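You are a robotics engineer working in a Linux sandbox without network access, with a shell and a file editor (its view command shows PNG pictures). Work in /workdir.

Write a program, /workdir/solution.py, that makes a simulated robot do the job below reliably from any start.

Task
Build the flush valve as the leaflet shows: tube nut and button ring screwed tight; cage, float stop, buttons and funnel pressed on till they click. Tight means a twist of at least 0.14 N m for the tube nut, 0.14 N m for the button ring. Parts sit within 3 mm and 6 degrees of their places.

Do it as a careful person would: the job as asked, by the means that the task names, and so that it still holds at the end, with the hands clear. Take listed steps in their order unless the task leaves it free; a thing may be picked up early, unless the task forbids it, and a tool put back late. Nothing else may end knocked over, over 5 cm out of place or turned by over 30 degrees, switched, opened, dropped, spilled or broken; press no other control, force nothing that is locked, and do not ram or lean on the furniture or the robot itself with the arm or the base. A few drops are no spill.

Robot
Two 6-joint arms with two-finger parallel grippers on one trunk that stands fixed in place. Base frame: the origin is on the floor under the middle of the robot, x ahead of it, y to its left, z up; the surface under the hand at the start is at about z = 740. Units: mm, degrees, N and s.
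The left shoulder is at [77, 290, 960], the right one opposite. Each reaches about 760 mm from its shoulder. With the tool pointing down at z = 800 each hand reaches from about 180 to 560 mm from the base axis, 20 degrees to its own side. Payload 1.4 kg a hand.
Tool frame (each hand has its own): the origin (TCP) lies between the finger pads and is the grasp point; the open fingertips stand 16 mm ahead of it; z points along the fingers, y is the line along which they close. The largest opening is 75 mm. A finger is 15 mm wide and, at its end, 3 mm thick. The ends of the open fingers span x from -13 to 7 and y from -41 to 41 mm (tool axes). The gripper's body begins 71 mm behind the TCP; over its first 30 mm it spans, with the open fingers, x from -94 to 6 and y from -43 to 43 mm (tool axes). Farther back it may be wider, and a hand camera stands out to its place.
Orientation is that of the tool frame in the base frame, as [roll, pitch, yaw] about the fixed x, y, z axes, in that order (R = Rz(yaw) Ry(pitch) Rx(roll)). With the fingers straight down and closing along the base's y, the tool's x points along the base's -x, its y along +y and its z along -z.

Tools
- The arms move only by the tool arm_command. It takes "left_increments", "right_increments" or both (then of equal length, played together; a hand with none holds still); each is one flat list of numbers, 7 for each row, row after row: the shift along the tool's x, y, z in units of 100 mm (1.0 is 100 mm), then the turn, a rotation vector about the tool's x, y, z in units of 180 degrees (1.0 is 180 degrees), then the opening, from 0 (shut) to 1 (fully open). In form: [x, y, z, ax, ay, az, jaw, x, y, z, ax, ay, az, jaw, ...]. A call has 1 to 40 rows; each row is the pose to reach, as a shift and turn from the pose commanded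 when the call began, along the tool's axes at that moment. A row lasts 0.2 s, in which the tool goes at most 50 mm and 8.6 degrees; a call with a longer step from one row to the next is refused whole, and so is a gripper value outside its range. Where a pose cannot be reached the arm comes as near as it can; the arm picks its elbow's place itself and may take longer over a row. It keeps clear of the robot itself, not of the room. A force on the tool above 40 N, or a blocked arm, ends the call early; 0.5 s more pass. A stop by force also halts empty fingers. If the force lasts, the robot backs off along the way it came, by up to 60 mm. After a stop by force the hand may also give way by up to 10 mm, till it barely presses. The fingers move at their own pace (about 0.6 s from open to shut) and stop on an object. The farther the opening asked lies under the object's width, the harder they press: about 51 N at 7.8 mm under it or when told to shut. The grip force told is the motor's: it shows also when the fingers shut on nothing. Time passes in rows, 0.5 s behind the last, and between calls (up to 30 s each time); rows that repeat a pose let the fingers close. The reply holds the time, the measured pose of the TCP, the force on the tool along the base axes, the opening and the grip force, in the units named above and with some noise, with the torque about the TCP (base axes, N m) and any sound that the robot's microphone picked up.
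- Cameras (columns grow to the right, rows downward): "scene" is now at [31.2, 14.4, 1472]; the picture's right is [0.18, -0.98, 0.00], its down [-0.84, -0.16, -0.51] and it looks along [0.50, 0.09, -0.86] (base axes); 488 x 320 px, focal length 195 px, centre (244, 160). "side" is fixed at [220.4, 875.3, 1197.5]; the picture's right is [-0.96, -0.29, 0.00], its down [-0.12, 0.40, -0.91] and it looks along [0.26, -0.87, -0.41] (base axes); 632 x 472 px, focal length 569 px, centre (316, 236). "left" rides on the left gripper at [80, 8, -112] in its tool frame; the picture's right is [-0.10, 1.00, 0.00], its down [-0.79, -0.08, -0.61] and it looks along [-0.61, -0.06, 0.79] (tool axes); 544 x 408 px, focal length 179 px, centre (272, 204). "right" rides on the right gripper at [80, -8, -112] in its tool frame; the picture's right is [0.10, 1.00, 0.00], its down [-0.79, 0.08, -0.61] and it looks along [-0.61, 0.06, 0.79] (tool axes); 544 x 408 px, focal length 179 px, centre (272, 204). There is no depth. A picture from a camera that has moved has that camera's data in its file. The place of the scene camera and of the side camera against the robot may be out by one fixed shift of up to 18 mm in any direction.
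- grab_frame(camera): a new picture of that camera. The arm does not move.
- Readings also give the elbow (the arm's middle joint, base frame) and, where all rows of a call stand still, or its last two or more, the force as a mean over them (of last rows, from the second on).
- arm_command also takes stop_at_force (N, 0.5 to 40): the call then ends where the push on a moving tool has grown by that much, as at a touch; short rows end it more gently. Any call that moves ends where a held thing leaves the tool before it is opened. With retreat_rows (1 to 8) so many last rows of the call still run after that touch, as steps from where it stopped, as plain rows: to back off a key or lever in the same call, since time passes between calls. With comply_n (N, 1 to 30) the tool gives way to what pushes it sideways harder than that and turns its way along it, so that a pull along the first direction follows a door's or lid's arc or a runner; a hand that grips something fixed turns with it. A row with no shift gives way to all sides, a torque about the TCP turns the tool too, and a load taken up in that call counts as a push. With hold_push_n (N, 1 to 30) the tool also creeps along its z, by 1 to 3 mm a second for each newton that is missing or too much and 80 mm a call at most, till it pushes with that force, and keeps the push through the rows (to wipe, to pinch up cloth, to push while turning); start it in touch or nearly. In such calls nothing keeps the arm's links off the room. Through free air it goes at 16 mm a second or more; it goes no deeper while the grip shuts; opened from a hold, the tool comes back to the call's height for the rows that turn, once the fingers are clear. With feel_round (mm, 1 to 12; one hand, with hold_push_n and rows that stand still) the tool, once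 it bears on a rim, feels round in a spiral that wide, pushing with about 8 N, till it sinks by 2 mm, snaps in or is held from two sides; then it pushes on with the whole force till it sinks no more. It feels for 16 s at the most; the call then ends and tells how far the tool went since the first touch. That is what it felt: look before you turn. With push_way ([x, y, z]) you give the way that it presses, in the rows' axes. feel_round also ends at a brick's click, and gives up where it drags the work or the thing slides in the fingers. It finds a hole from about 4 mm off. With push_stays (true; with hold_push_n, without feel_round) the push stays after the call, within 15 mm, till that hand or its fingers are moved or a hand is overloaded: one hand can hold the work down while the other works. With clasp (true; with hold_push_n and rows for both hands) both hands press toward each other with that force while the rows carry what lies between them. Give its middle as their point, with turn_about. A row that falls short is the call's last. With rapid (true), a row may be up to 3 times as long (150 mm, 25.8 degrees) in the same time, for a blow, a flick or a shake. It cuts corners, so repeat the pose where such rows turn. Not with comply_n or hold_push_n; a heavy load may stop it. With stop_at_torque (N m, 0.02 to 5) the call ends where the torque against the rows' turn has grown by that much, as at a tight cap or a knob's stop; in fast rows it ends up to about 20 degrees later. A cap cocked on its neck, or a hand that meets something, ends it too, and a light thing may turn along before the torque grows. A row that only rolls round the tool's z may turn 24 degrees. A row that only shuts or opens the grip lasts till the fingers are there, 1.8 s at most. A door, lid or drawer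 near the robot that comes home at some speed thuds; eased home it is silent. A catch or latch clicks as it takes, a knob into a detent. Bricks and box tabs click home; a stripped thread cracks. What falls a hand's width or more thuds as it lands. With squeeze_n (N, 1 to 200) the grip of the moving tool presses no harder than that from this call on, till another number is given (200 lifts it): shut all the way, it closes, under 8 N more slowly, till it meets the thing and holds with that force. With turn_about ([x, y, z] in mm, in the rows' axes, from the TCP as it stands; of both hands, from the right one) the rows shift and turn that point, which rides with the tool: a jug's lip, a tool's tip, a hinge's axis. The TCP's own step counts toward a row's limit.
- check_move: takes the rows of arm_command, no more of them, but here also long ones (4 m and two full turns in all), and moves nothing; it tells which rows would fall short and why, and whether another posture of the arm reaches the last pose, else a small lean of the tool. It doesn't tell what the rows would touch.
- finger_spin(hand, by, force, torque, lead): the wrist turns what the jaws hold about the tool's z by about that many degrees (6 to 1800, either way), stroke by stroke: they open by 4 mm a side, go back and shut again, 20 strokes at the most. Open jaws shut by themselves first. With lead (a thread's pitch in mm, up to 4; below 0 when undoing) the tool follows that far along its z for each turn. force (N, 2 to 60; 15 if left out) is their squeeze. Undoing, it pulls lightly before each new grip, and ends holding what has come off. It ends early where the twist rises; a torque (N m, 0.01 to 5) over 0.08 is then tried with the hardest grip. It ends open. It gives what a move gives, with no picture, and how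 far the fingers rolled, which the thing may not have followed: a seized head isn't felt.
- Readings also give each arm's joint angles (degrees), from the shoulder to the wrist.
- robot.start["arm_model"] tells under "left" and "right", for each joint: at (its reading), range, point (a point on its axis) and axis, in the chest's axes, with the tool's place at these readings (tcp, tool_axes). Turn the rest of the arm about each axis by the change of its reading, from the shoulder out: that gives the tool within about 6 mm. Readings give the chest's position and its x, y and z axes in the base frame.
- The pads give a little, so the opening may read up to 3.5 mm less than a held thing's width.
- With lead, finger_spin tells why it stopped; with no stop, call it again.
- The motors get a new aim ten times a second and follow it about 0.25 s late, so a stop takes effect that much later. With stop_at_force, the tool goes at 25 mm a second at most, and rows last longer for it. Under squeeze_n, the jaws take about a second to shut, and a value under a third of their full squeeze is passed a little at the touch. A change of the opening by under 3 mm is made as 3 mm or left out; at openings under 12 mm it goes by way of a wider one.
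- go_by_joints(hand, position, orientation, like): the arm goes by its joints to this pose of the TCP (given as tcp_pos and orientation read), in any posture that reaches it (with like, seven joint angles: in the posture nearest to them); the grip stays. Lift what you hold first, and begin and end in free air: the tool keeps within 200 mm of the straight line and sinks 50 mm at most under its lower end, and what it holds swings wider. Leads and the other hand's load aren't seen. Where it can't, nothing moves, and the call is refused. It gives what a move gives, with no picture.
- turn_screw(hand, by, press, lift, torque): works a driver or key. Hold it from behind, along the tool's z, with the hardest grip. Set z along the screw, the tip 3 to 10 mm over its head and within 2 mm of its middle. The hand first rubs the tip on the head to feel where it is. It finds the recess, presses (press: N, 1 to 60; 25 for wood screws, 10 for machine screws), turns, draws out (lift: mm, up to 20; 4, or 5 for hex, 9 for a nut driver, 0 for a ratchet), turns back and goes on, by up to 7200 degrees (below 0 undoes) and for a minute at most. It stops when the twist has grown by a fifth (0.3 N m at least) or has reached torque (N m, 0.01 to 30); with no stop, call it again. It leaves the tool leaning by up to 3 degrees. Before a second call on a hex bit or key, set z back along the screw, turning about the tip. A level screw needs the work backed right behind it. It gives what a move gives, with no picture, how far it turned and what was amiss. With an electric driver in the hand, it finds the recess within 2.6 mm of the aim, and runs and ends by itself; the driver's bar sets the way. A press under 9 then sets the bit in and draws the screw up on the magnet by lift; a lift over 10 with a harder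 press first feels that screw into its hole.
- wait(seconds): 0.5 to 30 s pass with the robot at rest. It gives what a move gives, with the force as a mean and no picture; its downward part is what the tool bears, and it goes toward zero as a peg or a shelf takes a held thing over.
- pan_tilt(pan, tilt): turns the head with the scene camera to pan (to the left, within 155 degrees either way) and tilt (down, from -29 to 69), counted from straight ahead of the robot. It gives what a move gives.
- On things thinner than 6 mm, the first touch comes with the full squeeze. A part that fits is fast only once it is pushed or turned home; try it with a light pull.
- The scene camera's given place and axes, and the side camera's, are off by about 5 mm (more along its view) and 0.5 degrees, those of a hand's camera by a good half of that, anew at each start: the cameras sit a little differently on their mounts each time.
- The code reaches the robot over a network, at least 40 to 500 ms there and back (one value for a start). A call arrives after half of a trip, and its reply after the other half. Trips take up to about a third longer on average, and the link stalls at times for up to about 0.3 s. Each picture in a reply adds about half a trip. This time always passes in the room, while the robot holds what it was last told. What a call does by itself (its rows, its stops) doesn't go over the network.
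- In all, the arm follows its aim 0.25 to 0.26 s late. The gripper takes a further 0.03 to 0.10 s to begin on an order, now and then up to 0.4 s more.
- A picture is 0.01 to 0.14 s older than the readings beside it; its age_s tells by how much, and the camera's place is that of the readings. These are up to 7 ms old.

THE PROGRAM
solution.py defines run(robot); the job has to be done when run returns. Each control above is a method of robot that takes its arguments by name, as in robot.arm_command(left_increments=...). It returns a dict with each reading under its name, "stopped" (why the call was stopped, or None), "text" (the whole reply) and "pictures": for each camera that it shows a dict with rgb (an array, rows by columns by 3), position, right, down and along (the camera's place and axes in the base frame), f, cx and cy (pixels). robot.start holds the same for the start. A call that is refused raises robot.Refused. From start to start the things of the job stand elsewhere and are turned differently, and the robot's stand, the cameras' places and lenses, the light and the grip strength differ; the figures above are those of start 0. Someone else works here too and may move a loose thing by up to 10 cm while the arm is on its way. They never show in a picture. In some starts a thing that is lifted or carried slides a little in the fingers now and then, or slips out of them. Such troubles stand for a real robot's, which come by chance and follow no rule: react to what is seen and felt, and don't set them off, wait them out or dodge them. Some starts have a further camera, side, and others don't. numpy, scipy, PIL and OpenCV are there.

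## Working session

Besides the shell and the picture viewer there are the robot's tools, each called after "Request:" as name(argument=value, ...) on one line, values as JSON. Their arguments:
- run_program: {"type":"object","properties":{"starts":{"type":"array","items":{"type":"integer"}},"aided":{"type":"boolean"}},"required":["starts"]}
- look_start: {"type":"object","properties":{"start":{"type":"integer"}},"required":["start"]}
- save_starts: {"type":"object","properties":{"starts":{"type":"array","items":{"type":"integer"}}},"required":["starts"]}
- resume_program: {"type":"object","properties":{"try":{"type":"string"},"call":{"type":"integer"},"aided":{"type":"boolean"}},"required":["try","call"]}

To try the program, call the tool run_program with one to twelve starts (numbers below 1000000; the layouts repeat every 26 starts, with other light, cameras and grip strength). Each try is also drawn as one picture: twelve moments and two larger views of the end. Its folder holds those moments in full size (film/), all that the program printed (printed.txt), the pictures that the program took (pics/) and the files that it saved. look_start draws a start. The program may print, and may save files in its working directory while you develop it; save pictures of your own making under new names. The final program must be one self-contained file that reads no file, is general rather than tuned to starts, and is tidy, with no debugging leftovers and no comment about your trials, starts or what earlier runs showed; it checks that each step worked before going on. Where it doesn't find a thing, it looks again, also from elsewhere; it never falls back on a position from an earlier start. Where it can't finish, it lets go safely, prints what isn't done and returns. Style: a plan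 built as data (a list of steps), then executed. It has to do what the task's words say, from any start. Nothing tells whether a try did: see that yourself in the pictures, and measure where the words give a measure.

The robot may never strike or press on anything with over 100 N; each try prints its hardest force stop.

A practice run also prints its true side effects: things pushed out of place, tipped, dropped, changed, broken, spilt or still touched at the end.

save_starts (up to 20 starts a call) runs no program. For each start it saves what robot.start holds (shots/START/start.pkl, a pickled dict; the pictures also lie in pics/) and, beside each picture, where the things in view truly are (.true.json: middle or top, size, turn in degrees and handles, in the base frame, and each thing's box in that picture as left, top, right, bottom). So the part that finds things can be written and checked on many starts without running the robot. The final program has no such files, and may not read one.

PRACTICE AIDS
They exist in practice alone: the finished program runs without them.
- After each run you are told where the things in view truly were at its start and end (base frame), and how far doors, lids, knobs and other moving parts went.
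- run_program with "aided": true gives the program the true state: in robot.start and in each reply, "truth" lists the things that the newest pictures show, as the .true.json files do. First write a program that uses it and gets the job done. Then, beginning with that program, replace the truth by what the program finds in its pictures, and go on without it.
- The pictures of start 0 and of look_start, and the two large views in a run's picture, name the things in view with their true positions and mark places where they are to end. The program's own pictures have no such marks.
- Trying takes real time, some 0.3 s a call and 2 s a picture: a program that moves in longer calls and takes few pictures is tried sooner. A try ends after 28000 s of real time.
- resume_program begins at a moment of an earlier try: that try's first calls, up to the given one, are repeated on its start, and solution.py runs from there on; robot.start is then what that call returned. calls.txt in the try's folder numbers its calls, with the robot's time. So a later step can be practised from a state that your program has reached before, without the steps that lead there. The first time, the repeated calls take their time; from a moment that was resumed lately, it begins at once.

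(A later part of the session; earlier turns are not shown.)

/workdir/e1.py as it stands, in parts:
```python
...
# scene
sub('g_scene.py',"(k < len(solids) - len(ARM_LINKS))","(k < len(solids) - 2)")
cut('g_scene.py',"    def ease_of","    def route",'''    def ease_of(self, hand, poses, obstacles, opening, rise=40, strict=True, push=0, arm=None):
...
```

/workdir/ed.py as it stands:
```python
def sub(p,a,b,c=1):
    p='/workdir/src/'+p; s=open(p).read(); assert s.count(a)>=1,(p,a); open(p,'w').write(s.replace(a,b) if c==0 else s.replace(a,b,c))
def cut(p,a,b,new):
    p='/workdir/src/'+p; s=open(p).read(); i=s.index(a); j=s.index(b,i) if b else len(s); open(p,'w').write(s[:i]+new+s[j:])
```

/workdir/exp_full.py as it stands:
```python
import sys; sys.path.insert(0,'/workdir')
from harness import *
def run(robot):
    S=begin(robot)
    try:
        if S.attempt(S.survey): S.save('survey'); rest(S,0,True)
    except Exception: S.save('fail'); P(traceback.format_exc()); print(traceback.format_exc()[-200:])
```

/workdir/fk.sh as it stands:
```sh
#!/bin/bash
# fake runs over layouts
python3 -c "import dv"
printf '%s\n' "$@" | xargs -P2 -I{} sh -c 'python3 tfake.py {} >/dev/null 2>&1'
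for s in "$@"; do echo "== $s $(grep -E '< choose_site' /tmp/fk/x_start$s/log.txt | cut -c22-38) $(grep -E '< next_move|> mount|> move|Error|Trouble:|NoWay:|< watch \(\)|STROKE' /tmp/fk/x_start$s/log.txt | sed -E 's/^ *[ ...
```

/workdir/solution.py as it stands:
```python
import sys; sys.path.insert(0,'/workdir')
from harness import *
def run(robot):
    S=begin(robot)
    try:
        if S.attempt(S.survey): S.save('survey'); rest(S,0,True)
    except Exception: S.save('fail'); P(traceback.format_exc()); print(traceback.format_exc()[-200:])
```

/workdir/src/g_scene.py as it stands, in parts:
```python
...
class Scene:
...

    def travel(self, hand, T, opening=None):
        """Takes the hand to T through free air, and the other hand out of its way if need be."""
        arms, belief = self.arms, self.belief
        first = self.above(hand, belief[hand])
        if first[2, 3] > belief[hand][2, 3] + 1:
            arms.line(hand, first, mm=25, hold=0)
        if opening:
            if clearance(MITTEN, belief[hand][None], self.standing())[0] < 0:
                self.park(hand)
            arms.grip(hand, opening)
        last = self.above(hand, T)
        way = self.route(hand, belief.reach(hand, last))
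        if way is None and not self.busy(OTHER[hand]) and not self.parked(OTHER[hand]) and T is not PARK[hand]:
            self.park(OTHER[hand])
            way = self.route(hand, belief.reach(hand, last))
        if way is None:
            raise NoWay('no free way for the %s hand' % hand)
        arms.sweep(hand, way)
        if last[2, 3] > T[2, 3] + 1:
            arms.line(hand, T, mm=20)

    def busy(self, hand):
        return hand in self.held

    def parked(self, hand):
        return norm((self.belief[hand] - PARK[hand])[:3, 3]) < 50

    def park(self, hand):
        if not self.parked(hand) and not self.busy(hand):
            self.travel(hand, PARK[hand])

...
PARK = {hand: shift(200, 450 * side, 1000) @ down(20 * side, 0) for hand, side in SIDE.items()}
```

```bash
cd /workdir && python3 - <<'E'
from ed import *
sub('g_scene.py','''    def travel(self, hand, T, opening=None):
        """Takes the hand to T through free air, and the other hand out of its way if need be."""''','''    def travel(self, hand, T, opening=None, alone=False):
        """Takes the hand to T through free air; unless it goes alone, the other hand gets out of its way if need be."""''')
sub('g_scene.py','''        if way is None and not self.busy(OTHER[hand]) and not self.parked(OTHER[hand]) and T is not PARK[hand]:
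            self.park(OTHER[hand])
''','''        if way is None and not (alone or self.busy(OTHER[hand]) or self.parked(OTHER[hand])):
            self.travel(OTHER[hand], PARK[OTHER[hand]], alone=True)
''')
E
python3 -c "import dv"; ./fk.sh 3 6; cat src/h_find.py
```

```text
== 3 T(385,165,740;yaw |ring float l0T |foot  r25T |tube r40 |nut l40T l-30 STROKE left G(h9.5 l-25) ((60.0), (-30.0)) |seal l-15 |piston l0 |ring float l10 |cage l-45T l5 |side float l0 |float stop l45T l0 |cover r30 |button ring l25 STROKE left G(h9.5 l5) ((30.0), (-120.0)) |small button l-40 |large button r35T l10 |funnel r0T l5 
== 6 T(325,30,740;yaw  |large button l0T |foot  l0T |tube r15 |nut l-30 STROKE left G(h9.5 l-30) ((90.0), (0.0)) |seal l-15 |piston l25 |ring float l10 |cage l125T r-45T l10 |side float l0 |float stop l0 |cover r10 |button ring l5 STROKE left G(h9.5 l5) ((15.0), (-135.0)) |small button r90T r-40 |large button l10 |funnel l20 


# ---------------------------------------------------------------- finding things

TABLE_HALF = np.array([357, 710.0])
TABLE_TOP = Solid(box((-357, 357), (-710, 710), (-1, 0)))
WALLS = Solid(box((365, 600), (-1000, 1000), (0, 900)), box((-600, 600), (-1100, -810), (0, 900)))
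LEAFLET = Solid(Block([(x + t, y, z) for x, z in ((0, 0), (138, 263)) for y in (-210, 210) for t in (0, 4)]))
LEAFLET_ROOM = Solid(Block([(x, y, z) for x, z in ((-6, 0), (136, 272), (155, 272), (200, 0)) for y in (-222, 222)]))
UNSEEN = Solid(box((150, 900), (-800, 800), (-200, 6)))       # lifted to the height of the parts not yet found
LOOKOUTS = (290, 470, 30, 5), (450, 420, 0, 25), (300, 280, -10, 0), (470, 250, -25, 25), (440, 60, -10, 25), (300, 60, -30, 0)
SPOTS = np.mgrid[200:761:70, -630:631:70, TABLE:TABLE + 1].reshape(3, -1).T
CHANCE, SURE = 0.38, 1.2       # the score that a wrong pose may get; the evidence that settles where a part is


def overhead(picture):
    """The picture as a camera in the same place would take it if it looked straight down, at 4 mm a pixel."""
    eye = picture.stated[:3, 3]
    v, u = np.mgrid[:330, :560]
    ground = np.dstack([1400.0 - 4 * v, 1120.0 - 4 * u, 0 * u + TABLE])
    return Picture(dict(rgb=picture.sample(picture.rgb, picture.project(carry(inv(picture.stated), ground))),
                        f=(eye[2] - TABLE) / 4, cx=(1122 - eye[1]) / 4, cy=(1402 - eye[0]) / 4, position=eye,
                        right=[0, -1, 0], down=[-1, 0, 0], along=[0, 0, -1]))


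def locate(picture, camera, solid, colour, guesses, reach, screens=()):
    """Slides each guessed pose over the table by up to reach pixels; returns pairs of score and pose, best first."""
    found = []
    for T in guesses:
        edges = picture.edges(camera, solid, T, screens)
        if edges:
            (score, offset), = peaks(picture.scores(edges, colour, reach), 1)
            middle = carry(T, edges.points.mean(0))
            moved = picture.on_level(camera, picture.project(carry(inv(camera), middle)) + offset, middle[2])
            found.append((score * min(1, 0.3 + edges.seen), shift(*moved - middle) @ T))
    return sorted(found, key=lambda pair: -pair[0])


def find_furniture(picture):
    """The poses of the table and of the leaflet on it, and the worse of their scores."""
    top = overhead(picture)

    def best(solid, colour, guesses, reach, yaws):
        score, T = locate(top, top.stated, solid, colour, guesses, reach)[0]
        for _ in range(2):
            score, T = locate(top, top.stated, solid, colour, T @ turn('z', yaws), 8)[0]
        return score, T

    guesses = shift(600, 0, TABLE) @ turn('z', np.arange(-60, 61, 2))
    score, table = best(TABLE_TOP, 'wood', guesses, 65, np.arange(-1, 1.1, 0.5))
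    guesses = [table @ shift(x, y) @ turn('z', yaw) for x in (0, 150) for y in range(-450, 451, 150) for yaw in (-8, -3, 3, 8)]
    second, leaflet = best(LEAFLET, 'white', guesses, 35, np.arange(-4, 4.1))
    return table, leaflet, min(score, second)


def bare(picture, camera, screens):
    """Where in the picture the screens leave the nearer part of the table in sight."""
    width, height = picture.extent
    P = picture.on_level(camera, np.mgrid[1.5:width:4, 1.5:height:4].T, TABLE)
    points, eye = P.reshape(-1, 3), camera[:3, 3]
    free = norm(points - eye, axis=1) < 650
    for solid, T in screens:
        free[free] = ~solid.hides(carry(inv(T), points[free]), carry(inv(T), eye))
    return cv2.erode(np.kron(free.reshape(P.shape[:2]), np.ones((4, 4))).astype(np.uint8), np.ones((5, 5))) > 0


def patches(mask):
    """The pixels of each patch in a mask."""
    count, labels, stats, _ = cv2.connectedComponentsWithStats(
        cv2.morphologyEx(mask.astype(np.uint8), cv2.MORPH_CLOSE, np.ones((3, 3))))
    return [np.argwhere(labels == k)[:, ::-1] for k in range(1, count) if 15 < stats[k, cv2.CC_STAT_AREA] < 25000]


def sightings(picture, camera, name, patch, screens):
    """The poses, for each way of resting, in which a part may explain a patch of its colour."""
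    solid = SHAPES[name]

    def silhouette(T):
        return cv2.convexHull(picture.project(carry(inv(camera) @ T, solid.extremes)).astype(np.float32))

    def slide(T, yaws, reach):
        middle = shift(*carry(T, solid.middle))
        guesses = [S for S in middle @ turn('z', yaws) @ inv(middle) @ T if 0.12 < area / cv2.contourArea(silhouette(S)) < 3]
        return locate(picture, camera, solid, COLOUR[name], guesses, reach, screens)

    area = cv2.contourArea(cv2.convexHull(patch.astype(np.int32)))
    for rest in (R for R in rests(name) if name not in REVERSIBLE or tilt(R) < 170):
        spot = picture.on_level(camera, patch.mean(0), carry(rest, solid.middle)[2])
        reach = int(0.7 * solid.radius * picture.focal / norm(spot - camera[:3, 3])) + 4
        turned = name in KEYED or lying(rest)
        found = slide(shift(*spot[:2]) @ rest, np.arange(0, 360, 15) if turned else [0], reach)[:2]
        if turned and found:
            found += slide(found[0][1], [180], reach)
            found = [pair for _, T in found for pair in slide(T, np.arange(-8, 9, 4), 3 + reach // 8)[:1]]
        yield from (T for score, T in found if score > CHANCE)


@dataclass
class Sight:
    """A picture of the table, the camera's pose, and the solids that hide some of it."""
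    picture: Picture
    camera: np.ndarray
    screens: list

    def evidence(self, name, T):
        """How much this picture speaks for a part's being at T, or against it."""
        edges = self.picture.edges(self.camera, SHAPES[name], T, self.screens)
        if not edges:
            return 0.0
        score = self.picture.scores(edges, COLOUR[name], 3).max() * (1 if tilt(T) < 20 else 0.92)
        return (score - CHANCE) * edges.seen ** 2 * min(300 / norm((T - self.camera)[:3, 3]), 1.6)


@dataclass
class Lead:
    """A pose that a part may have, and the evidence for it."""
    name: str
    pose: np.ndarray
    weight: float = 0.0

    def weigh(self, sights):
        for sight in sights:
            if self.weight > -0.6:
                self.weight += sight.evidence(self.name, self.pose)
        return self


def alike(name, A, B):
    """Whether two poses of a part may be two sightings of the same."""
    axis, middle = 0 if name in KEYED else 2, SHAPES[name].middle
    agree = A[:3, axis] @ B[:3, axis]
    return norm(carry(A, middle) - carry(B, middle)) < 45 and (abs(agree) if name in REVERSIBLE else agree) > 0.8


def overlap(name, T, other, S):
    return clearance(SHAPES[name], T[None], [(SHAPES[other], S)])[0] < 0 or (
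        norm(carry(T, SHAPES[name].middle)[:2] - carry(S, SHAPES[other].middle)[:2]) < 25)


class Finder(Scene):
    """Finds the parts, and notices when one is no longer where it was."""

    def __init__(self, robot):
        super().__init__(robot)
        self.trust = dict.fromkeys(SHAPES, 0.0)     # how much speaks for each part's being where it is believed to be
        self.album, self.leads = [], []             # the pictures of the search that is under way, and what they suggest
        self.covered = np.zeros(len(SPOTS))         # how well each spot on the table has been searched
        self.unproven = set()                       # knobs that may rest the other way round than believed
        self.viewpoint = np.zeros(3)

    def bottom(self, name):
        """The lowest of the parts that are put together with this one."""
        while self.belief.parent[name] in SHAPES:
            name = self.belief.parent[name]
        return name

    def family(self, name):
        return [other for other in self.parts() if self.bottom(other) == self.bottom(name)]

    def loose(self, name):
        return name not in self.belief or self.family(name) == [name] and not self.root(name)

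    def unsure(self):
        return [name for name in SHAPES if self.trust[name] < SURE and self.loose(name)]

    def lose(self, name):
        """Stops trusting where a part is; the search for it begins there."""
        self.covered = norm(SPOTS[:, :2] - self.belief[name][:2, 3], axis=1) / 100
        self.trust[name] = 0.0

    def dropped(self, name):
        self.lose(name)
        self.belief.forget(name)
        self.unproven |= {name} & set(KNOBS)

    def inside_table(self, points):
        """How far inside the table's edges each point (x, y) is."""
        return (TABLE_HALF - abs((points - self.table[:2, 3]) @ self.table[:2, :2])).min(-1)

    def settle(self, name):
        """Takes in that a part rests on the table."""
        belief = self.belief
        rest = min(rests(name), key=lambda R: abs(tilt(R) - tilt(belief[name])))
        if lying(rest):
            belief.pin(name, lambda T: T[2, 2:] - rest[2, 2:], [0.002, 0.1])
        else:
            belief.pin(name, lambda T: T[2, [0, 1, 3]] - rest[2, [0, 1, 3]], [0.001, 0.001, 0.1])

    def look(self, hand, *doubts):
        """Loose parts that new viewpoints should show and don't come into doubt."""
        rating, eye = super().look(hand, *doubts), self.belief[hand + ' camera'][:3, 3]
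        if norm(eye - self.viewpoint) > 60:
            self.viewpoint = eye
            for name, (edges, share) in rating.items():
                if self.loose(name) and edges.seen > 0.8 and edges.size > 15:
                    self.trust[name] = min(self.trust[name] + share - FAIR, SURE + 1)
        return rating

    def discover(self, picture, hand, names):
        """Searches a picture for these parts, and puts each where all pictures together speak most for it."""
        belief = self.belief
        self.study(picture, hand)
        camera = belief[hand + ' camera']
        placed = {name: belief[name] for name in self.parts() if name not in names}
        sight = Sight(picture, camera, self.arm_solids(hand, self.arms.joints(hand))[:2] + self.other_arm(hand)
                      + [(LEAFLET, self.leaflet)] + [(SHAPES[name], T) for name, T in placed.items()])
        free, X = bare(picture, camera, sight.screens), carry(inv(camera), SPOTS)
        pixels = picture.project(X)
        self.covered += picture.inside(pixels, 15) * picture.sample(np.float32(free), pixels) * (250 / norm(X, axis=1)) ** 2
        self.album = [sight] + self.album[:15]
        new = [Lead(name, belief[name]) for name in names if name in belief]
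        new += [Lead(name, T) for name in names for patch in patches((picture.tint(COLOUR[name]) > 0.5) & free)
                if self.inside_table(picture.on_level(camera, patch.mean(0), TABLE + 10)[:2]) > -25
                for T in sightings(picture, camera, name, patch, sight.screens)]
        self.leads = ([lead.weigh([sight]) for lead in self.leads if lead.name in names and lead.weight > 0]
                      + [lead.weigh(self.album) for lead in new])
        self.leads.sort(key=lambda lead: -lead.weight)
        chosen = {}
        for lead in self.leads:
            name, T = lead.name, lead.pose
            if lead.weight > 0.1 and not any(overlap(name, T, other, S) for other, S in placed.items() if other != name):
                if name not in chosen:
                    chosen[name], placed[name], self.trust[name] = lead, T, lead.weight
                elif not alike(name, T, placed[name]):
                    self.trust[name] = min(self.trust[name], 4 * (chosen[name].weight - lead.weight))
        for name in names:
            if name in belief and name in chosen and not alike(name, belief[name], placed[name]):
                belief.forget(name)
            if name in chosen and name not in belief:
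                belief.put(name, hand + ' camera', inv(camera) @ placed[name], spread(10, 6))
                belief.attach(name, None)
                self.settle(name)
                self.unproven |= {name} & set(KNOBS) if lying(placed[name]) else set()
            self.trust[name] *= name in chosen
        self.study(picture, hand)

    def furnish(self, unseen=()):
        """Sets the fixed obstacles, with a lid over the table as high as the tallest of the unseen parts."""
        heights = [np.ptp(SHAPES[name].corners, axis=0)[[1, 2]].max() + 24 * (not self.loose(name)) for name in unseen]
        self.fixtures = [(UNSEEN, shift(z=TABLE + height)) for height in sorted(heights)[-1:]]
        if self.table is not None:
            self.fixtures += [(WALLS, self.table), (LEAFLET_ROOM, self.leaflet)]

    def survey(self):
        """Finds the furniture with the head's camera, and takes pictures all over the table with the hands' cameras."""
        self.furnish(SHAPES)
        for hand in SIDE:
            self.park(hand)
        views, tour = [], []
        for pan, down_by in ((0, 58), (12, 52), (-12, 52)):
            self.robot.pan_tilt(pan=pan, tilt=down_by)
            picture = self.frame('scene')
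            views.append((*find_furniture(picture), picture))
            if views[-1][2] > 0.5:
                break
        self.table, self.leaflet, _, overview = max(views, key=lambda view: view[2])
        self.furnish(SHAPES)
        for hand, side in SIDE.items():
            for x, y, heading, lean in LOOKOUTS:
                with suppress(NoWay):
                    self.travel(hand, shift(x, y * side, 940) @ down(heading * side, lean))
                    tour.append((hand, self.shoot(hand), self.arms.joints(hand)))
            self.park(hand)
        self.chart(tour, overview)

    def chart(self, tour, overview):
        """Goes through the pictures twice: the bright parts first serve to calibrate the cameras, then all are sought."""
        belief, now = self.belief, dict(self.belief.joints)
        for names in ([name for name in SHAPES if COLOUR[name] in HUES], SHAPES):
            self.album, self.leads, self.trust = [], [], dict.fromkeys(SHAPES, 0.0)
            for hand, picture, joints in tour:
                belief.read(hand, joints)
                self.calibrate(hand, picture)
                self.discover(picture, hand, [name for name in self.unsure() if name in names])
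                belief.read(hand, now[hand])
            belief.put('head', None, overview.stated, spread(14, 1.2))
            solids = {name: (SHAPES[name], COLOUR[name]) for name in self.parts()}
            overview.stated = align(belief, overview, 'head', solids, lambda *_: [])[0]['head']
            self.table, self.leaflet, _ = find_furniture(overview)

    def approach(self, point, merit, distances, but=()):
        """Takes either hand to where it sees a point; returns that hand, or None."""
        for hand in sorted(SIDE, key=lambda hand: norm(point[:2] - shoulder(hand)[:2])):
            for crowded in (True, False):
                if not self.busy(hand) and self.go_and_see(hand, point, merit, distances=distances, but=but):
                    return hand
                if crowded and norm((self.belief[OTHER[hand]][:3, 3] - point)[:2]) < 250:
                    self.park(OTHER[hand])
        return None

    def overlook(self, point, radius, but):
        """Takes a hand to a view from above, and from a side picked by chance, of all within a radius of the point."""
        side, near = unit(self.random.normal(size=2)), max(160, 4.5 * radius)
        return self.approach(point, lambda way: 0.7 * way[:, :2] @ side - 2 * abs(way[:, 2] - 0.8),
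                             near + np.array([0, 50, 110, 180]), but)

    def relocate(self):
        """Finds the valve again after it has been moved."""
        family = self.family('foot')
        self.furnish(family)
        for _ in range(6):
            hand = self.overlook(carry(self.belief['foot'], [0, 0, 50]), 65, family)
            if hand and self.sees(hand, 'foot', 60, range(0, 360, 20)):
                self.trust['foot'] = 2 * SURE
                break
        self.furnish()

    def search(self, *needed):
        """Looks at the parts in doubt from new sides, and over the table for the missing, till all are known."""
        belief, visits = self.belief, dict.fromkeys(SHAPES, 0)
        if self.trust['foot'] < SURE and not self.loose('foot'):
            self.relocate()
        for _ in range(40):
            unsure = self.unsure()
            wanted = [name for name in unsure if name in needed or visits[name] < 8 or name == 'foot']
            if not wanted:
                break
            self.furnish(unsure)
            name = min(wanted, key=lambda name: visits[name] + 2.5 * (name not in belief))
            visits[name] += 1
            if name in belief and (visits[name] == 1 or self.trust[name] > 0 and visits[name] % 4):
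                hand = self.overlook(carry(belief[name], SHAPES[name].middle), SHAPES[name].radius, unsure)
            else:
                spot = SPOTS[(self.covered + 99 * (self.inside_table(SPOTS[:, :2]) < 0)).argmin()]
                self.covered += 0.7 * (norm(SPOTS - spot, axis=1) < 80)
                hand = self.overlook(spot, 50, unsure)
            if hand:
                self.discover(self.shoot(hand), hand, unsure)
            if visits[name] > 5 and self.trust[name] > SURE / 2:
                self.trust[name] = SURE
        self.album, self.leads = [], []
        self.furnish()
        missing = [name for name in ('foot', *needed) if self.trust[name] < SURE / 4 and name in self.unsure()]
        if missing:
            raise Trouble('cannot find the ' + ' and the '.join(missing))

    def hollowness(self, name, top):
        """How much one end of a knob looks like the one with the bore, or None if it can't be seen."""
        profile, belief = SHAPES[name].pieces[0].profile, self.belief
        bore, (radius, height) = profile[1, 0], profile.max(0)
        outward = belief[name][:3, 2] * (1 if top else -1)
        hand = self.approach(carry(belief[name], [0, 0, height * top]), lambda way: 3 * (way @ outward).clip(None, 0.85),
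                             (130, 160, 200), [name])
        if hand and self.sees(hand, name):
            picture, M = self.shoot(hand), inv(belief[hand + ' camera']) @ belief[name]
            if unit(-M[:3, 3]) @ M[:3, 2] * (1 if top else -1) > 0.4:
                a = np.linspace(0, 2 * np.pi, 24, endpoint=False)
                inner, outer = (picture.sample(picture.rgb, picture.project(carry(
                    M, np.c_[r * np.cos(a), r * np.sin(a), 0 * a + height * top]))) for r in (0.45 * bore, (bore + radius) / 2))
                face = np.median(outer, axis=0)
                return np.median(norm(inner - face, axis=1)) / (norm(face) + 30)
        return None

    def check_ends(self, name):
        """Looks from close by which way round a knob rests; it stays unproven till that was seen with it standing."""
        belief, votes = self.belief, 0.0
        up = belief[name][2, 2]
        for sign in (1, -1):
            value = self.hollowness(name, sign > 0) if sign * up > -0.5 and abs(votes) < 0.2 else None
            votes += 0 if value is None else sign * (0.3 - value)
        if votes < 0:
            middle = shift(*SHAPES[name].middle)
            belief.local[name] = belief[name] @ middle @ turn('x', 180) @ inv(middle)
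        if votes and not lying(belief[name]):
            self.unproven.discard(name)

    def likeness(self, rating, name):
        """How well a picture bears out a part and its family."""
        return mean_share([rating[other] for other in self.family(name) if other in rating])

    def sees(self, hand, name, mm=30, yaws=(0, -15, 15, -30, 30)):
        """Whether a new picture shows the part within about so many mm and such turns; the belief follows it."""
        picture, belief, base = self.shoot(hand), self.belief, self.bottom(name)
        best = self.likeness(self.study(picture, hand, (base, spread([4, 4, 0.1], [0.1, 0.1, 6]))), name), belief.copy()
        if best[0] > (FAIR if mm <= 30 else 0.6):
            return True
        before, turned = belief.copy(), base in KEYED or lying(belief[base])
        for yaw in yaws if turned else (0,):
            belief.become(before.copy())
            middle = shift(*carry(belief[base], SHAPES[base].middle))
            belief.local[base] = middle @ turn('z', yaw) @ inv(middle) @ belief[base]
            belief.loosen(base, spread([mm, mm, 0.1], [0.1, 0.1, 8]))
            best = max(best, (self.likeness(self.study(picture, hand), name), belief.copy()), key=lambda pair: pair[0])
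        belief.become(best[1] if best[0] > 0.55 else before)
        return best[0] > 0.55
```

```bash
cd /workdir && cp exp_full.py solution.py && df -h . | tail -1
```

```text
/dev/vda        252G   26G   56G  32% /
```

Request:
run_program(starts=[59,60,66,71,74,76,77], aided=true)

```text
start 59: the program ran to its end; ended at 1870 s after 1162 calls; force stops 0; side effects: none; picture: runs/033_start59/film.png
truly, at the start (base frame, mm): valve foot middle [547.0, 212.0, 790.0], turned -87.0 degrees; valve seal middle [368.0, 428.0, 747.0], turned 46.0 degrees; valve piston middle [472.0, -50.0, 774.0], turned 109.0 degrees; ring float middle [266.0, 347.0, 755.0], turned -66.0 degrees; overflow tube middle [564.0, -81.0, 807.0], turned -106.0 degrees; side float middle [386.0, -30.0, 754.0], turned -110.0 degrees; valve cover middle [403.0, -309.0, 755.0], turned 43.0 degrees; tube nut middle [318.0, 103.0, 747.0], turned 63.0 degrees; valve cage middle [422.0, 245.0, 768.0], turned 56.0 degrees; float stop middle [470.0, 107.0, 748.0], turned -67.0 degrees; button ring middle [285.0, -293.0, 747.0], turned 39.0 degrees; large flush button middle [364.0, 30.0, 749.0], turned 32.0 degrees; small flush button middle [299.0, -80.0, 747.0], turned 171.0 degrees; overflow funnel middle [391.0, -128.0, 753.0], turned -86.0 degrees; leaflet middle [717.0, 126.0, 873.0], turned -88.0 degrees
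truly, at the end (base frame, mm): valve foot middle [331.0, 53.0, 790.0], turned 87.0 degrees; valve seal middle [331.0, 44.0, 763.0], turned -83.0 degrees; valve piston middle [331.0, 44.0, 804.0], turned 129.0 degrees; ring float middle [331.0, 45.0, 789.0], turned 110.0 degrees; overflow tube middle [333.0, 108.0, 823.0], turned -71.0 degrees; side float middle [328.0, -5.0, 804.0], turned -98.0 degrees; valve cover middle [332.0, 71.0, 864.0], turned 87.0 degrees; tube nut middle [333.0, 108.0, 772.0], turned 109.0 degrees; valve cage middle [330.0, 44.0, 806.0], turned 5.0 degrees; float stop middle [328.0, -6.0, 837.0], turned -153.0 degrees; button ring middle [331.0, 45.0, 870.0], turned 0.0 degrees; large flush button middle [330.0, 35.0, 880.0], turned 41.0 degrees; small flush button middle [331.0, 57.0, 880.0], turned -42.0 degrees; overflow funnel middle [333.0, 108.0, 891.0], turned -59.0 degrees
1172 Trouble: the right hand falls short on its way
1870 UNDONE [] calls 1162 cpu 265

start 60: the program ran to its end; ended at 1815 s after 1276 calls; force stops 0; side effects: none; picture: runs/033_start60/film.png
truly, at the start (base frame, mm): valve foot middle [511.0, -83.0, 790.0], turned -55.0 degrees; valve seal middle [297.0, 179.0, 747.0], turned -11.0 degrees; valve piston middle [309.0, 275.0, 774.0], turned 41.0 degrees; ring float middle [406.0, 173.0, 755.0], turned 25.0 degrees; overflow tube middle [410.0, -210.0, 807.0], turned -105.0 degrees; side float middle [381.0, 309.0, 754.0], turned -72.0 degrees; valve cover middle [313.0, -92.0, 755.0], turned 154.0 degrees; tube nut middle [522.0, -224.0, 747.0], turned -92.0 degrees; valve cage middle [643.0, 192.0, 768.0], turned 101.0 degrees; float stop middle [477.0, 34.0, 748.0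], turned -34.0 degrees; button ring middle [289.0, -300.0, 747.0], turned 131.0 degrees; large flush button middle [263.0, -181.0, 749.0], turned 58.0 degrees; small flush button middle [570.0, -431.0, 747.0], turned 36.0 degrees; overflow funnel middle [531.0, -338.0, 753.0], turned 156.0 degrees; leaflet middle [742.0, -158.0, 873.0], turned -78.0 degrees
truly, at the end (base frame, mm): valve foot middle [312.0, 67.0, 790.0], turned 85.0 degrees; valve seal middle [312.0, 58.0, 763.0], turned -54.0 degrees; valve piston middle [311.0, 58.0, 804.0], turned -144.0 degrees; ring float middle [312.0, 58.0, 789.0], turned -60.0 degrees; overflow tube middle [318.0, 121.0, 823.0], turned -119.0 degrees; side float middle [307.0, 8.0, 804.0], turned 172.0 degrees; valve cover middle [314.0, 84.0, 864.0], turned 85.0 degrees; tube nut middle [317.0, 121.0, 772.0], turned -28.0 degrees; valve cage middle [312.0, 58.0, 806.0], turned -174.0 degrees; float stop middle [307.0, 8.0, 837.0], turned -113.0 degrees; button ring middle [312.0, 58.0, 870.0], turned -141.0 degrees; large flush button middle [311.0, 48.0, 880.0], turned 67.0 degrees; small flush button middle [313.0, 70.0, 880.0], turned -43.0 degrees; overflow funnel middle [317.0, 121.0, 891.0], turned -86.0 degrees
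1815 UNDONE [] calls 1276 cpu 276

start 66: the program ran to its end; ended at 2023 s after 1432 calls; force stops 0; side effects: none; picture: runs/033_start66/film.png
truly, at the start (base frame, mm): valve foot middle [517.0, 126.0, 790.0], turned 83.0 degrees; valve seal middle [488.0, 259.0, 747.0], turned 100.0 degrees; valve piston middle [569.0, 264.0, 774.0], turned 168.0 degrees; ring float middle [456.0, 400.0, 755.0], turned -151.0 degrees; overflow tube middle [552.0, -197.0, 807.0], turned -117.0 degrees; side float middle [699.0, 133.0, 754.0], turned -78.0 degrees; valve cover middle [573.0, -319.0, 755.0], turned 100.0 degrees; tube nut middle [452.0, -83.0, 747.0], turned 47.0 degrees; valve cage middle [668.0, 282.0, 768.0], turned -104.0 degrees; float stop middle [685.0, 77.0, 748.0], turned -128.0 degrees; button ring middle [465.0, -184.0, 747.0], turned -123.0 degrees; large flush button middle [618.0, 59.0, 749.0], turned 125.0 degrees; small flush button middle [451.0, -248.0, 747.0], turned -162.0 degrees; overflow funnel middle [709.0, -250.0, 753.0], turned -51.0 degrees
truly, at the end (base frame, mm): valve foot middle [430.0, 99.0, 790.0], turned 79.0 degrees; valve seal middle [428.0, 90.0, 763.0], turned -73.0 degrees; valve piston middle [429.0, 90.0, 804.0], turned 64.0 degrees; ring float middle [429.0, 89.0, 789.0], turned 54.0 degrees; overflow tube middle [440.0, 153.0, 823.0], turned -26.0 degrees; side float middle [419.0, 41.0, 804.0], turned -14.0 degrees; valve cover middle [434.0, 116.0, 864.0], turned 79.0 degrees; tube nut middle [440.0, 153.0, 772.0], turned -89.0 degrees; valve cage middle [428.0, 90.0, 806.0], turned -36.0 degrees; float stop middle [419.0, 41.0, 837.0], turned -141.0 degrees; button ring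 middle [429.0, 90.0, 870.0], turned 174.0 degrees; large flush button middle [427.0, 80.0, 880.0], turned 88.0 degrees; small flush button middle [431.0, 102.0, 880.0], turned -143.0 degrees; overflow funnel middle [440.0, 153.0, 891.0], turned -10.0 degrees
2023 UNDONE [] calls 1432 cpu 237

start 71: the program ran to its end; ended at 1774 s after 1269 calls; force stops 0; side effects: none; picture: runs/033_start71/film.png
truly, at the start (base frame, mm): valve foot middle [477.0, -118.0, 790.0], turned -130.0 degrees; valve seal middle [336.0, 152.0, 747.0], turned 126.0 degrees; valve piston middle [266.0, 315.0, 774.0], turned -119.0 degrees; ring float middle [268.0, 49.0, 755.0], turned -132.0 degrees; overflow tube middle [350.0, -290.0, 807.0], turned -104.0 degrees; side float middle [396.0, 36.0, 754.0], turned 128.0 degrees; valve cover middle [529.0, -403.0, 755.0], turned 84.0 degrees; tube nut middle [439.0, -280.0, 747.0], turned -47.0 degrees; valve cage middle [485.0, 256.0, 768.0], turned 144.0 degrees; float stop middle [276.0, -142.0, 748.0], turned 39.0 degrees; button ring middle [266.0, -366.0, 747.0], turned -33.0 degrees; large flush button middle [216.0, -232.0, 749.0], turned -5.0 degrees; small flush button middle [312.0, -44.0, 747.0], turned -51.0 degrees; overflow funnel middle [325.0, -231.0, 753.0], turned -176.0 degrees
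truly, at the end (base frame, mm): valve foot middle [310.0, 39.0, 790.0], turned 77.0 degrees; valve seal middle [308.0, 31.0, 763.0], turned 32.0 degrees; valve piston middle [309.0, 31.0, 804.0], turned -176.0 degrees; ring float middle [308.0, 32.0, 789.0], turned 76.0 degrees; overflow tube middle [322.0, 93.0, 823.0], turned -23.0 degrees; side float middle [297.0, -18.0, 804.0], turned 74.0 degrees; valve cover middle [314.0, 57.0, 864.0], turned 77.0 degrees; tube nut middle [322.0, 93.0, 772.0], turned -168.0 degrees; valve cage middle [308.0, 31.0, 806.0], turned -10.0 degrees; float stop middle [297.0, -18.0, 837.0], turned 119.0 degrees; button ring middle [308.0, 31.0, 870.0], turned 75.0 degrees; large flush button middle [306.0, 22.0, 880.0], turned -129.0 degrees; small flush button middle [311.0, 43.0, 880.0], turned -47.0 degrees; overflow funnel middle [322.0, 93.0, 891.0], turned 163.0 degrees
1773 UNDONE [] calls 1269 cpu 273

start 74: the program ran to its end; ended at 1461 s after 1250 calls; force stops 0; side effects: none; picture: runs/033_start74/film.png
truly, at the start (base frame, mm): valve foot middle [401.0, 263.0, 790.0], turned -68.0 degrees; valve seal middle [547.0, 265.0, 747.0], turned 16.0 degrees; valve piston middle [627.0, 259.0, 774.0], turned -148.0 degrees; ring float middle [576.0, 396.0, 755.0], turned 17.0 degrees; overflow tube middle [518.0, -11.0, 807.0], turned -69.0 degrees; side float middle [559.0, 464.0, 754.0], turned -34.0 degrees; valve cover middle [517.0, -334.0, 755.0], turned -76.0 degrees; tube nut middle [550.0, 76.0, 747.0], turned -71.0 degrees; valve cage middle [734.0, 363.0, 768.0], turned 157.0 degrees; float stop middle [406.0, 403.0, 748.0], turned -173.0 degrees; button ring middle [439.0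, -138.0, 747.0], turned 153.0 degrees; large flush button middle [446.0, 58.0, 749.0], turned 40.0 degrees; small flush button middle [504.0, -187.0, 747.0], turned -176.0 degrees; overflow funnel middle [666.0, 140.0, 753.0], turned -106.0 degrees
truly, at the end (base frame, mm): valve foot middle [363.0, 118.0, 790.0], turned 82.0 degrees; valve seal middle [361.0, 109.0, 763.0], turned 116.0 degrees; valve piston middle [361.0, 110.0, 804.0], turned -137.0 degrees; ring float middle [361.0, 110.0, 789.0], turned -74.0 degrees; overflow tube middle [369.0, 173.0, 823.0], turned -143.0 degrees; side float middle [355.0, 60.0, 804.0], turned -53.0 degrees; valve cover middle [365.0, 136.0, 864.0], turned 82.0 degrees; tube nut middle [370.0, 173.0, 772.0], turned -79.0 degrees; valve cage middle [361.0, 109.0, 806.0], turned 60.0 degrees; float stop middle [355.0, 60.0, 837.0], turned 32.0 degrees; button ring middle [361.0, 109.0, 870.0], turned -144.0 degrees; large flush button middle [359.0, 100.0, 880.0], turned 37.0 degrees; small flush button middle [363.0, 121.0, 880.0], turned -69.0 degrees; overflow funnel middle [370.0, 173.0, 891.0], turned 0.0 degrees
1461 UNDONE [] calls 1250 cpu 242

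start 76: the program ran to its end; ended at 1515 s after 1131 calls; force stops 0; side effects: none; picture: runs/033_start76/film.png
truly, at the start (base frame, mm): valve foot middle [460.0, 34.0, 790.0], turned 83.0 degrees; valve seal middle [354.0, -2.0, 747.0], turned 45.0 degrees; valve piston middle [257.0, 457.0, 774.0], turned -146.0 degrees; ring float middle [532.0, 188.0, 755.0], turned -92.0 degrees; overflow tube middle [544.0, -76.0, 807.0], turned -115.0 degrees; side float middle [472.0, 286.0, 754.0], turned 115.0 degrees; valve cover middle [494.0, -355.0, 755.0], turned -48.0 degrees; tube nut middle [345.0, 128.0, 747.0], turned -126.0 degrees; valve cage middle [377.0, 256.0, 768.0], turned -134.0 degrees; float stop middle [459.0, 378.0, 748.0], turned 166.0 degrees; button ring middle [333.0, -154.0, 747.0], turned 53.0 degrees; large flush button middle [443.0, 168.0, 749.0], turned -139.0 degrees; small flush button middle [362.0, -235.0, 747.0], turned 129.0 degrees; overflow funnel middle [431.0, -215.0, 753.0], turned -64.0 degrees
truly, at the end (base frame, mm): valve foot middle [328.0, -68.0, 790.0], turned -99.0 degrees; valve seal middle [330.0, -59.0, 763.0], turned -81.0 degrees; valve piston middle [330.0, -60.0, 804.0], turned -146.0 degrees; ring float middle [330.0, -60.0, 789.0], turned -158.0 degrees; overflow tube middle [320.0, -123.0, 823.0], turned 171.0 degrees; side float middle [337.0, -10.0, 804.0], turned 91.0 degrees; valve cover middle [325.0, -86.0, 864.0], turned -100.0 degrees; tube nut middle [319.0, -122.0, 772.0], turned -162.0 degrees; valve cage middle [329.0, -59.0, 806.0], turned -94.0 degrees; float stop middle [337.0, -10.0, 837.0], turned 12.0 degrees; button ring middle [330.0, -60.0, 870.0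], turned 155.0 degrees; large flush button middle [332.0, -50.0, 880.0], turned -164.0 degrees; small flush button middle [328.0, -71.0, 880.0], turned 55.0 degrees; overflow funnel middle [319.0, -122.0, 891.0], turned 180.0 degrees
1515 UNDONE [] calls 1131 cpu 223

start 77: the program ran to its end; ended at 1787 s after 1255 calls; force stops 0; side effects: none; picture: runs/033_start77/film.png
truly, at the start (base frame, mm): valve foot middle [599.0, -11.0, 790.0], turned 89.0 degrees; valve seal middle [434.0, 299.0, 747.0], turned -153.0 degrees; valve piston middle [389.0, 517.0, 774.0], turned -38.0 degrees; ring float middle [329.0, 19.0, 755.0], turned -179.0 degrees; overflow tube middle [568.0, -173.0, 807.0], turned -72.0 degrees; side float middle [545.0, 192.0, 754.0], turned -127.0 degrees; valve cover middle [436.0, 16.0, 755.0], turned 61.0 degrees; tube nut middle [333.0, 169.0, 747.0], turned 129.0 degrees; valve cage middle [559.0, 405.0, 768.0], turned -171.0 degrees; float stop middle [402.0, 149.0, 748.0], turned -5.0 degrees; button ring middle [303.0, -115.0, 747.0], turned 37.0 degrees; large flush button middle [580.0, -283.0, 749.0], turned -111.0 degrees; small flush button middle [452.0, -111.0, 747.0], turned -177.0 degrees; overflow funnel middle [351.0, -208.0, 753.0], turned -77.0 degrees
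truly, at the end (base frame, mm): valve foot middle [327.0, 47.0, 790.0], turned 87.0 degrees; valve seal middle [326.0, 38.0, 763.0], turned -61.0 degrees; valve piston middle [326.0, 39.0, 804.0], turned 81.0 degrees; ring float middle [326.0, 39.0, 789.0], turned 61.0 degrees; overflow tube middle [330.0, 102.0, 823.0], turned -20.0 degrees; side float middle [323.0, -12.0, 804.0], turned -122.0 degrees; valve cover middle [328.0, 64.0, 864.0], turned 87.0 degrees; tube nut middle [330.0, 102.0, 772.0], turned 94.0 degrees; valve cage middle [326.0, 38.0, 806.0], turned 136.0 degrees; float stop middle [323.0, -12.0, 837.0], turned -89.0 degrees; button ring middle [327.0, 38.0, 870.0], turned 145.0 degrees; large flush button middle [326.0, 28.0, 880.0], turned 15.0 degrees; small flush button middle [327.0, 50.0, 880.0], turned -32.0 degrees; overflow funnel middle [330.0, 102.0, 891.0], turned -109.0 degrees
1787 UNDONE [] calls 1255 cpu 273
```

```bash
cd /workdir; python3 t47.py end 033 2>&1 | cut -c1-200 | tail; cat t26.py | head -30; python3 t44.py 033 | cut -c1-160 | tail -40
```

```text
Traceback (most recent call last):
  File "/workdir/t47.py", line 9, in <module>
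    for l in open('/workdir/runs/%s/log.txt'%run):
             ~~~~^^^^^^^^^^^^^^^^^^^^^^^^^^^^^^^^
FileNotFoundError: [Errno 2] No such file or directory: '/workdir/runs/033/log.txt'
import re,sys
for run in sys.argv[1:]:
    L=open('runs/%s/log.txt'%run).read().split('\n'); out=[]; cur=None; foot=''
    for l in L:
        m=re.search(r'\| foot T\((\S+?),(\S+?),.*yaw (\S+)',l)
        if m: foot='(%s,%s,%s)'%m.groups()
        if '> screw' in l: out.append('\n  %s %s:'%(l.split()[-1],foot))
        if '< stroke' in l: out.append(re.sub(r' cpu.*','',l.split('stroke')[1]))
        if '> twist' in l: cur=[]
        elif '< twist' in l:
            a,b=re.search(r'\[(\S+)\.\.(\S+)\]',l).groups() if '..' in l else (0,0)
            big=[c for c in cur[1:-1]]
            out.append('%d[%s]'%(int(a)-int(b),' '.join(big if len(big)<5 else big[:1]+['n%d'%len(big)]+big[-4:]))); cur=None
        elif cur is not None:
            m=re.search(r'M \S+ \S+ (\S+)',l)
            if m: cur.append(('S' if 'stopped' in l else '')+str(round(100*float(m[1])))+('O' if 'out of reach' in l else ''))
        if '== check' in l and ('nut' in l or 'button ring' in l): out.append('END'+foot)
    print(run,' '.join(out))Traceback (most recent call last):
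  File "/workdir/t44.py", line 20, in <module>
    R[m[2]].append('%s %-6s z%4.1f xy%.1f F0 %2.0f %s F%2.0f dz%5.1f dxy%4.1f'%(f[6:8]+'/'+f[14:16],lean[m[2]],off[2],np.hypot(*off[:2]),P[0,5],'ok  ' if snap is not None else 'FAIL',P[:k+1,5].max(),P[:k+1,2].min()-P[0,2],np.linalg.norm(P[:k+1,:2]-P[0,:2],axis=1).max()))
                                                                                                    ~~~~^^^^^^
KeyError: 'cage '
```

View /workdir/runs/033_start59/film.png

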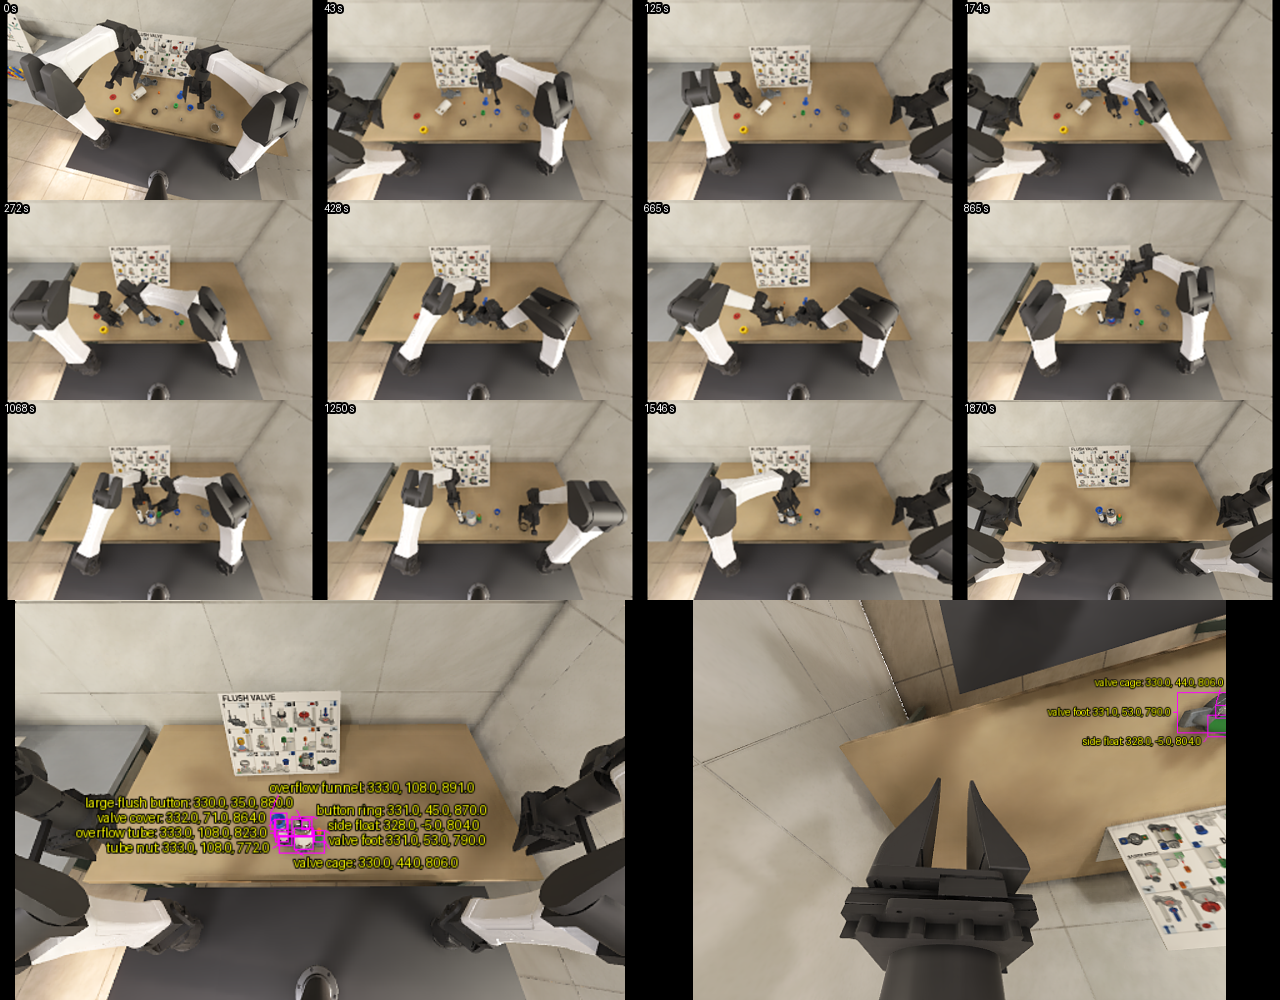

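```bash
cd /workdir && R=$(ls runs | grep ^033); python3 t26.py $R | sed -E 's/ +/ /g' | cut -c1-330; python3 t47.py end $R | cut -c1-200; for r in $R; do echo $r snaps $(grep -c "heard: snap" runs/$r/log.txt) other $(grep -o "heard: [a-z ,]*" runs/$r/log.txt | grep -v snap | sort | uniq -c | tr '\n' ' '); done
```

```text
033_start59 
 nut (326,42,91): (left,G(h9.5 l-25),[90..-30]) 120[8] 120[7] 120[7] 120[10] 120[3] 120[7] 120[9] 120[7] 120[S-5 n6 16 19 24 26] 12[S-9 n5 -6 27 33 47] END(323,44,92) 
 ring (322,45,91): (left,G(h9.5 l5),[30..-120]) 150[2] 150[3] 150[1] 150[0] 150[-2] 150[0] 150[3] 42[S-2 n10 21 24 32 35] END(323,43,88)
033_start60 
 nut (309,50,91): (left,G(h9.5 l-30),[90..-15]) 105[7] 105[10] 105[12] 105[8] 105[13] 105[5] 105[12] 105[9] 105[8] 105[11] 24[S-10 4 10 41] END(307,49,89) 
 ring (306,51,91): (left,G(h9.5 l5),[45..-105]) 150[8] 150[8] 150[4] 150[2] 150[3] 150[11] 150[2] 51[S0 n12 15 26 36 41] END(308,52,85)
033_start66 
 nut (416,89,89): (left,G(h9.5 l-35),[90..45]) 45[8] 45[7] 45[6] 45[9] 45[6] 45[8] 45[7] 45[5] 45[5] 45[10] 45[10] 45[7] 45[10] 45[8] 45[7] 45[7] 45[10] 45[6] 45[8] 45[7] 45[8] 45[7] 45[8] 45[S-10 1 15 16] 18[S-7 n7 19 20 27 53] END(416,90,87) 
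 ring (418,92,87): (left,G(h9.5 l10),[45..-105]) 150[8] 150[10] 150[10] 150[9] 150[12] 150[9] 150[5] 57[S-7 n11 15 33 39 37] END(418,94,80)
033_start71 
 nut (310,31,89): (left,G(h9.5 l-35),[90..0]) 90[6] 90[9] 90[7] 90[7] 90[5] 90[8] 90[6] 90[7] 90[8] 90[7] 90[6] 90[S-7 n6 16 15 19 33] 15[S-17 n6 14 22 37 44] END(309,32,85) 
 ring (307,36,85): (left,G(h9.5 l5),[45..-105]) 150[5] 150[6] 150[3] 150[5] 150[6] 150[4] 150[5] 54[S2 n12 22 23 36 32] END(308,36,80)
033_start74 
 nut (371,103,90): (left,G(h9.5 l-25),[105..0]) 105[8] 105[7] 105[9] 105[7] 105[6] 105[8] 105[9] 105[6] 105[8] 105[9] 39[S-8 n9 23 23 24 42] END(370,103,88) 
 ring (366,112,88): (left,G(h9.5 l10),[45..-105]) 150[8] 150[0] 150[1] 150[4] 150[5] 150[6] 150[4] 51[S-1 n14 21 30 38 41] END(366,112,84)
033_start76 
 nut (328,-50,-91): (right,G(h9.5 l-25),[30..-90]) 120[5] 120[-1] 120[1] 120[-3] 120[6] 120[5] 120[1] 120[2] 120[S-11 n8 17 20 22 18] 0[S-6 -3 32 47] END(324,-52,-92) 
 ring (326,-53,-93): (right,G(h9.5 l5),[120..-30]) 150[2] 150[7] 150[8] 150[5] 150[5] 150[6] 150[7] 48[S-2 n11 28 20 31 44] END(324,-54,-97)
033_start77 
 nut (313,32,90): (left,G(h9.5 l-25),[90..-30]) 120[7] 120[9] 120[7] 120[10] 120[6] 120[8] 120[6] 120[8] 120[S-8 n7 18 19 23 30] 15[S-13 n7 24 36 26 53] END(310,34,91) 
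 ring (312,31,93): (left,G(h9.5 l5),[45..-105]) 150[4] 150[4] 150[5] 150[3] 150[6] 150[5] 150[7] 51[S-1 n12 25 26 37 31] END(315,32,87)
033_start59 1160 press left funnel (right tube [63.6  0.9 83.2] 0 cover [26.6 -0.1] yaw 0 funnel [ 63.6   0.9 151.2] 0 cage [-0.4  0.5]
033_start60 1274 press right funnel (left tube [62.9 -1.3 83.2] 0 cover [25.7 -0.5] yaw 0 funnel [ 62.8  -0.3 151.2] 0 cage [-0.4 -0.8]
033_start66 1430 press left funnel (right tube [63.5  0.5 83.2] 0 cover [26.1 -0.7] yaw 0 funnel [ 63.5   0.5 151.2] 0 cage [-0.6  0.2]
033_start71 1266 press right funnel (left tube [63.9  0.5 83.2] 0 cover [27.   0.2] yaw 0 funnel [ 63.9   0.5 151.2] 0 cage [0.4 0.1]
033_start74 1247 press left funnel (right tube [63.9  1.7 83.2] 0 cover [26.7  0.5] yaw 0 funnel [ 64.    0.7 151.2] 0 cage [-0.6  0.7]
033_start76 1129 press right funnel (left tube [64.2  0.7 83.2] 0 cover [26.8 -0.1] yaw -1 funnel [ 63.3  -0.4 151.2] 0 cage [-0.4 -0.4]
033_start77 1251 press right funnel (left tube [63.7 -0.1 83.2] 0 cover [25.6 -0.1] yaw 0 funnel [ 63.7  -0.1 151.2] 0 cage [-0.4  0.5]
033_start59 snaps 5 other
033_start60 snaps 5 other
033_start66 snaps 5 other
033_start71 snaps 5 other
033_start74 snaps 5 other
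033_start76 snaps 5 other
033_start77 snaps 5 other
```

```bash
cd /workdir && sed -i 's/m\[2\]/m[2].strip()/g' t44.py && cat t44.py | head -24 | cut -c1-220; grep -B8 -A3 "falls short on its way" runs/033_start59/log.txt | sed -E 's/ +/ /g' | cut -c1-330
```

```text
"""all presses: part, lean, believed offset before, z travel, force at click"""
import re,glob,sys,numpy as np,collections
R=collections.defaultdict(list)
for f in sorted(sum([glob.glob('runs/%s_start*/log.txt'%r) for r in sys.argv[1:]],[])):
    L=open(f).read().split('\n'); lean={}; off=None; F0=None; rate=[]
    for i,l in enumerate(L):
        m=re.search(r'> seize (\w+) ([a-z ]+) G\(h[\d.]+ l([-\d]+)\) ([-\d.]+)( 200)?',l)
        if m: lean[m[2].strip()]=m[1][0]+m[3]+('R' if m[5] else '')
        m=re.search(r'seat off \[([^\]]*)\]',l)
        if m: off=[float(x) for x in m[1].split()]
        m=re.search(r'> press (\w+) ([a-z ]+)',l)
        if m:
            P=[];j=i+1;snap=None
            while '> ' not in L[j][:12]:
                mm=re.search(r'rows \d+ +(?:{.*} )?([-\d.]+) ([-\d.]+) ([-\d.]+) F (\S+) (\S+) (\S+)',L[j])
                if mm: P.append([float(x) for x in mm.groups()])
                if 'snap' in L[j] and snap is None: snap=len(P)-1
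                j+=1
            P=np.array(P); k=snap if snap is not None else P[:,5].argmax()
            R[m[2].strip()].append('%s %-6s z%4.1f xy%.1f F0 %2.0f %s F%2.0f dz%5.1f dxy%4.1f'%(f[6:8]+'/'+f[14:16],lean[m[2].strip()],off[2],np.hypot(*off[:2]),P[0,5],'ok  ' if snap is not None else 'FAIL',P[:k+1,5].max
for k,v in R.items():
    print(k)
    for a,b in zip(v[::2],v[1::2]+['']): print('  ',a,'  |  ',b)
1157.7 > next_move cover ((None,.))
1157.7 < next_move (right,G(h18.5 l10),-30.00,None,True) cpu 0.2
1157.7 > pick right cover G(h18.5 l10) -30.00
1157.7 > seize right cover G(h18.5 l10) -30.00
1157.7 > travel right T(374,-329,801;yaw -167 tilt 170) 56
1162.8 #757 arm r rows 1 {'squeeze_n': 200} 108.9 -22.6 976.2 F -0 -0 1 M -0.05 0.01 -0.03 jaw 55.9 0.1 
1162.8 slow route 4.9 4
1171.9 #758 arm r rows 40 93.4 -167.3 1388.9 F -1 -2 1 M -0.12 0.08 0.12 jaw 55.9 0.1 right hand out of reach, approached as far as the arm can: row 14 (row 14: the arm can't take that pose from this posture; short by 39.0 mm and 5.0 degrees)
1171.9 PRINT Trouble: the right hand falls short on its way
1171.9 > free_hands cover
1171.9 > search cover
1171.9 > mount cover
```

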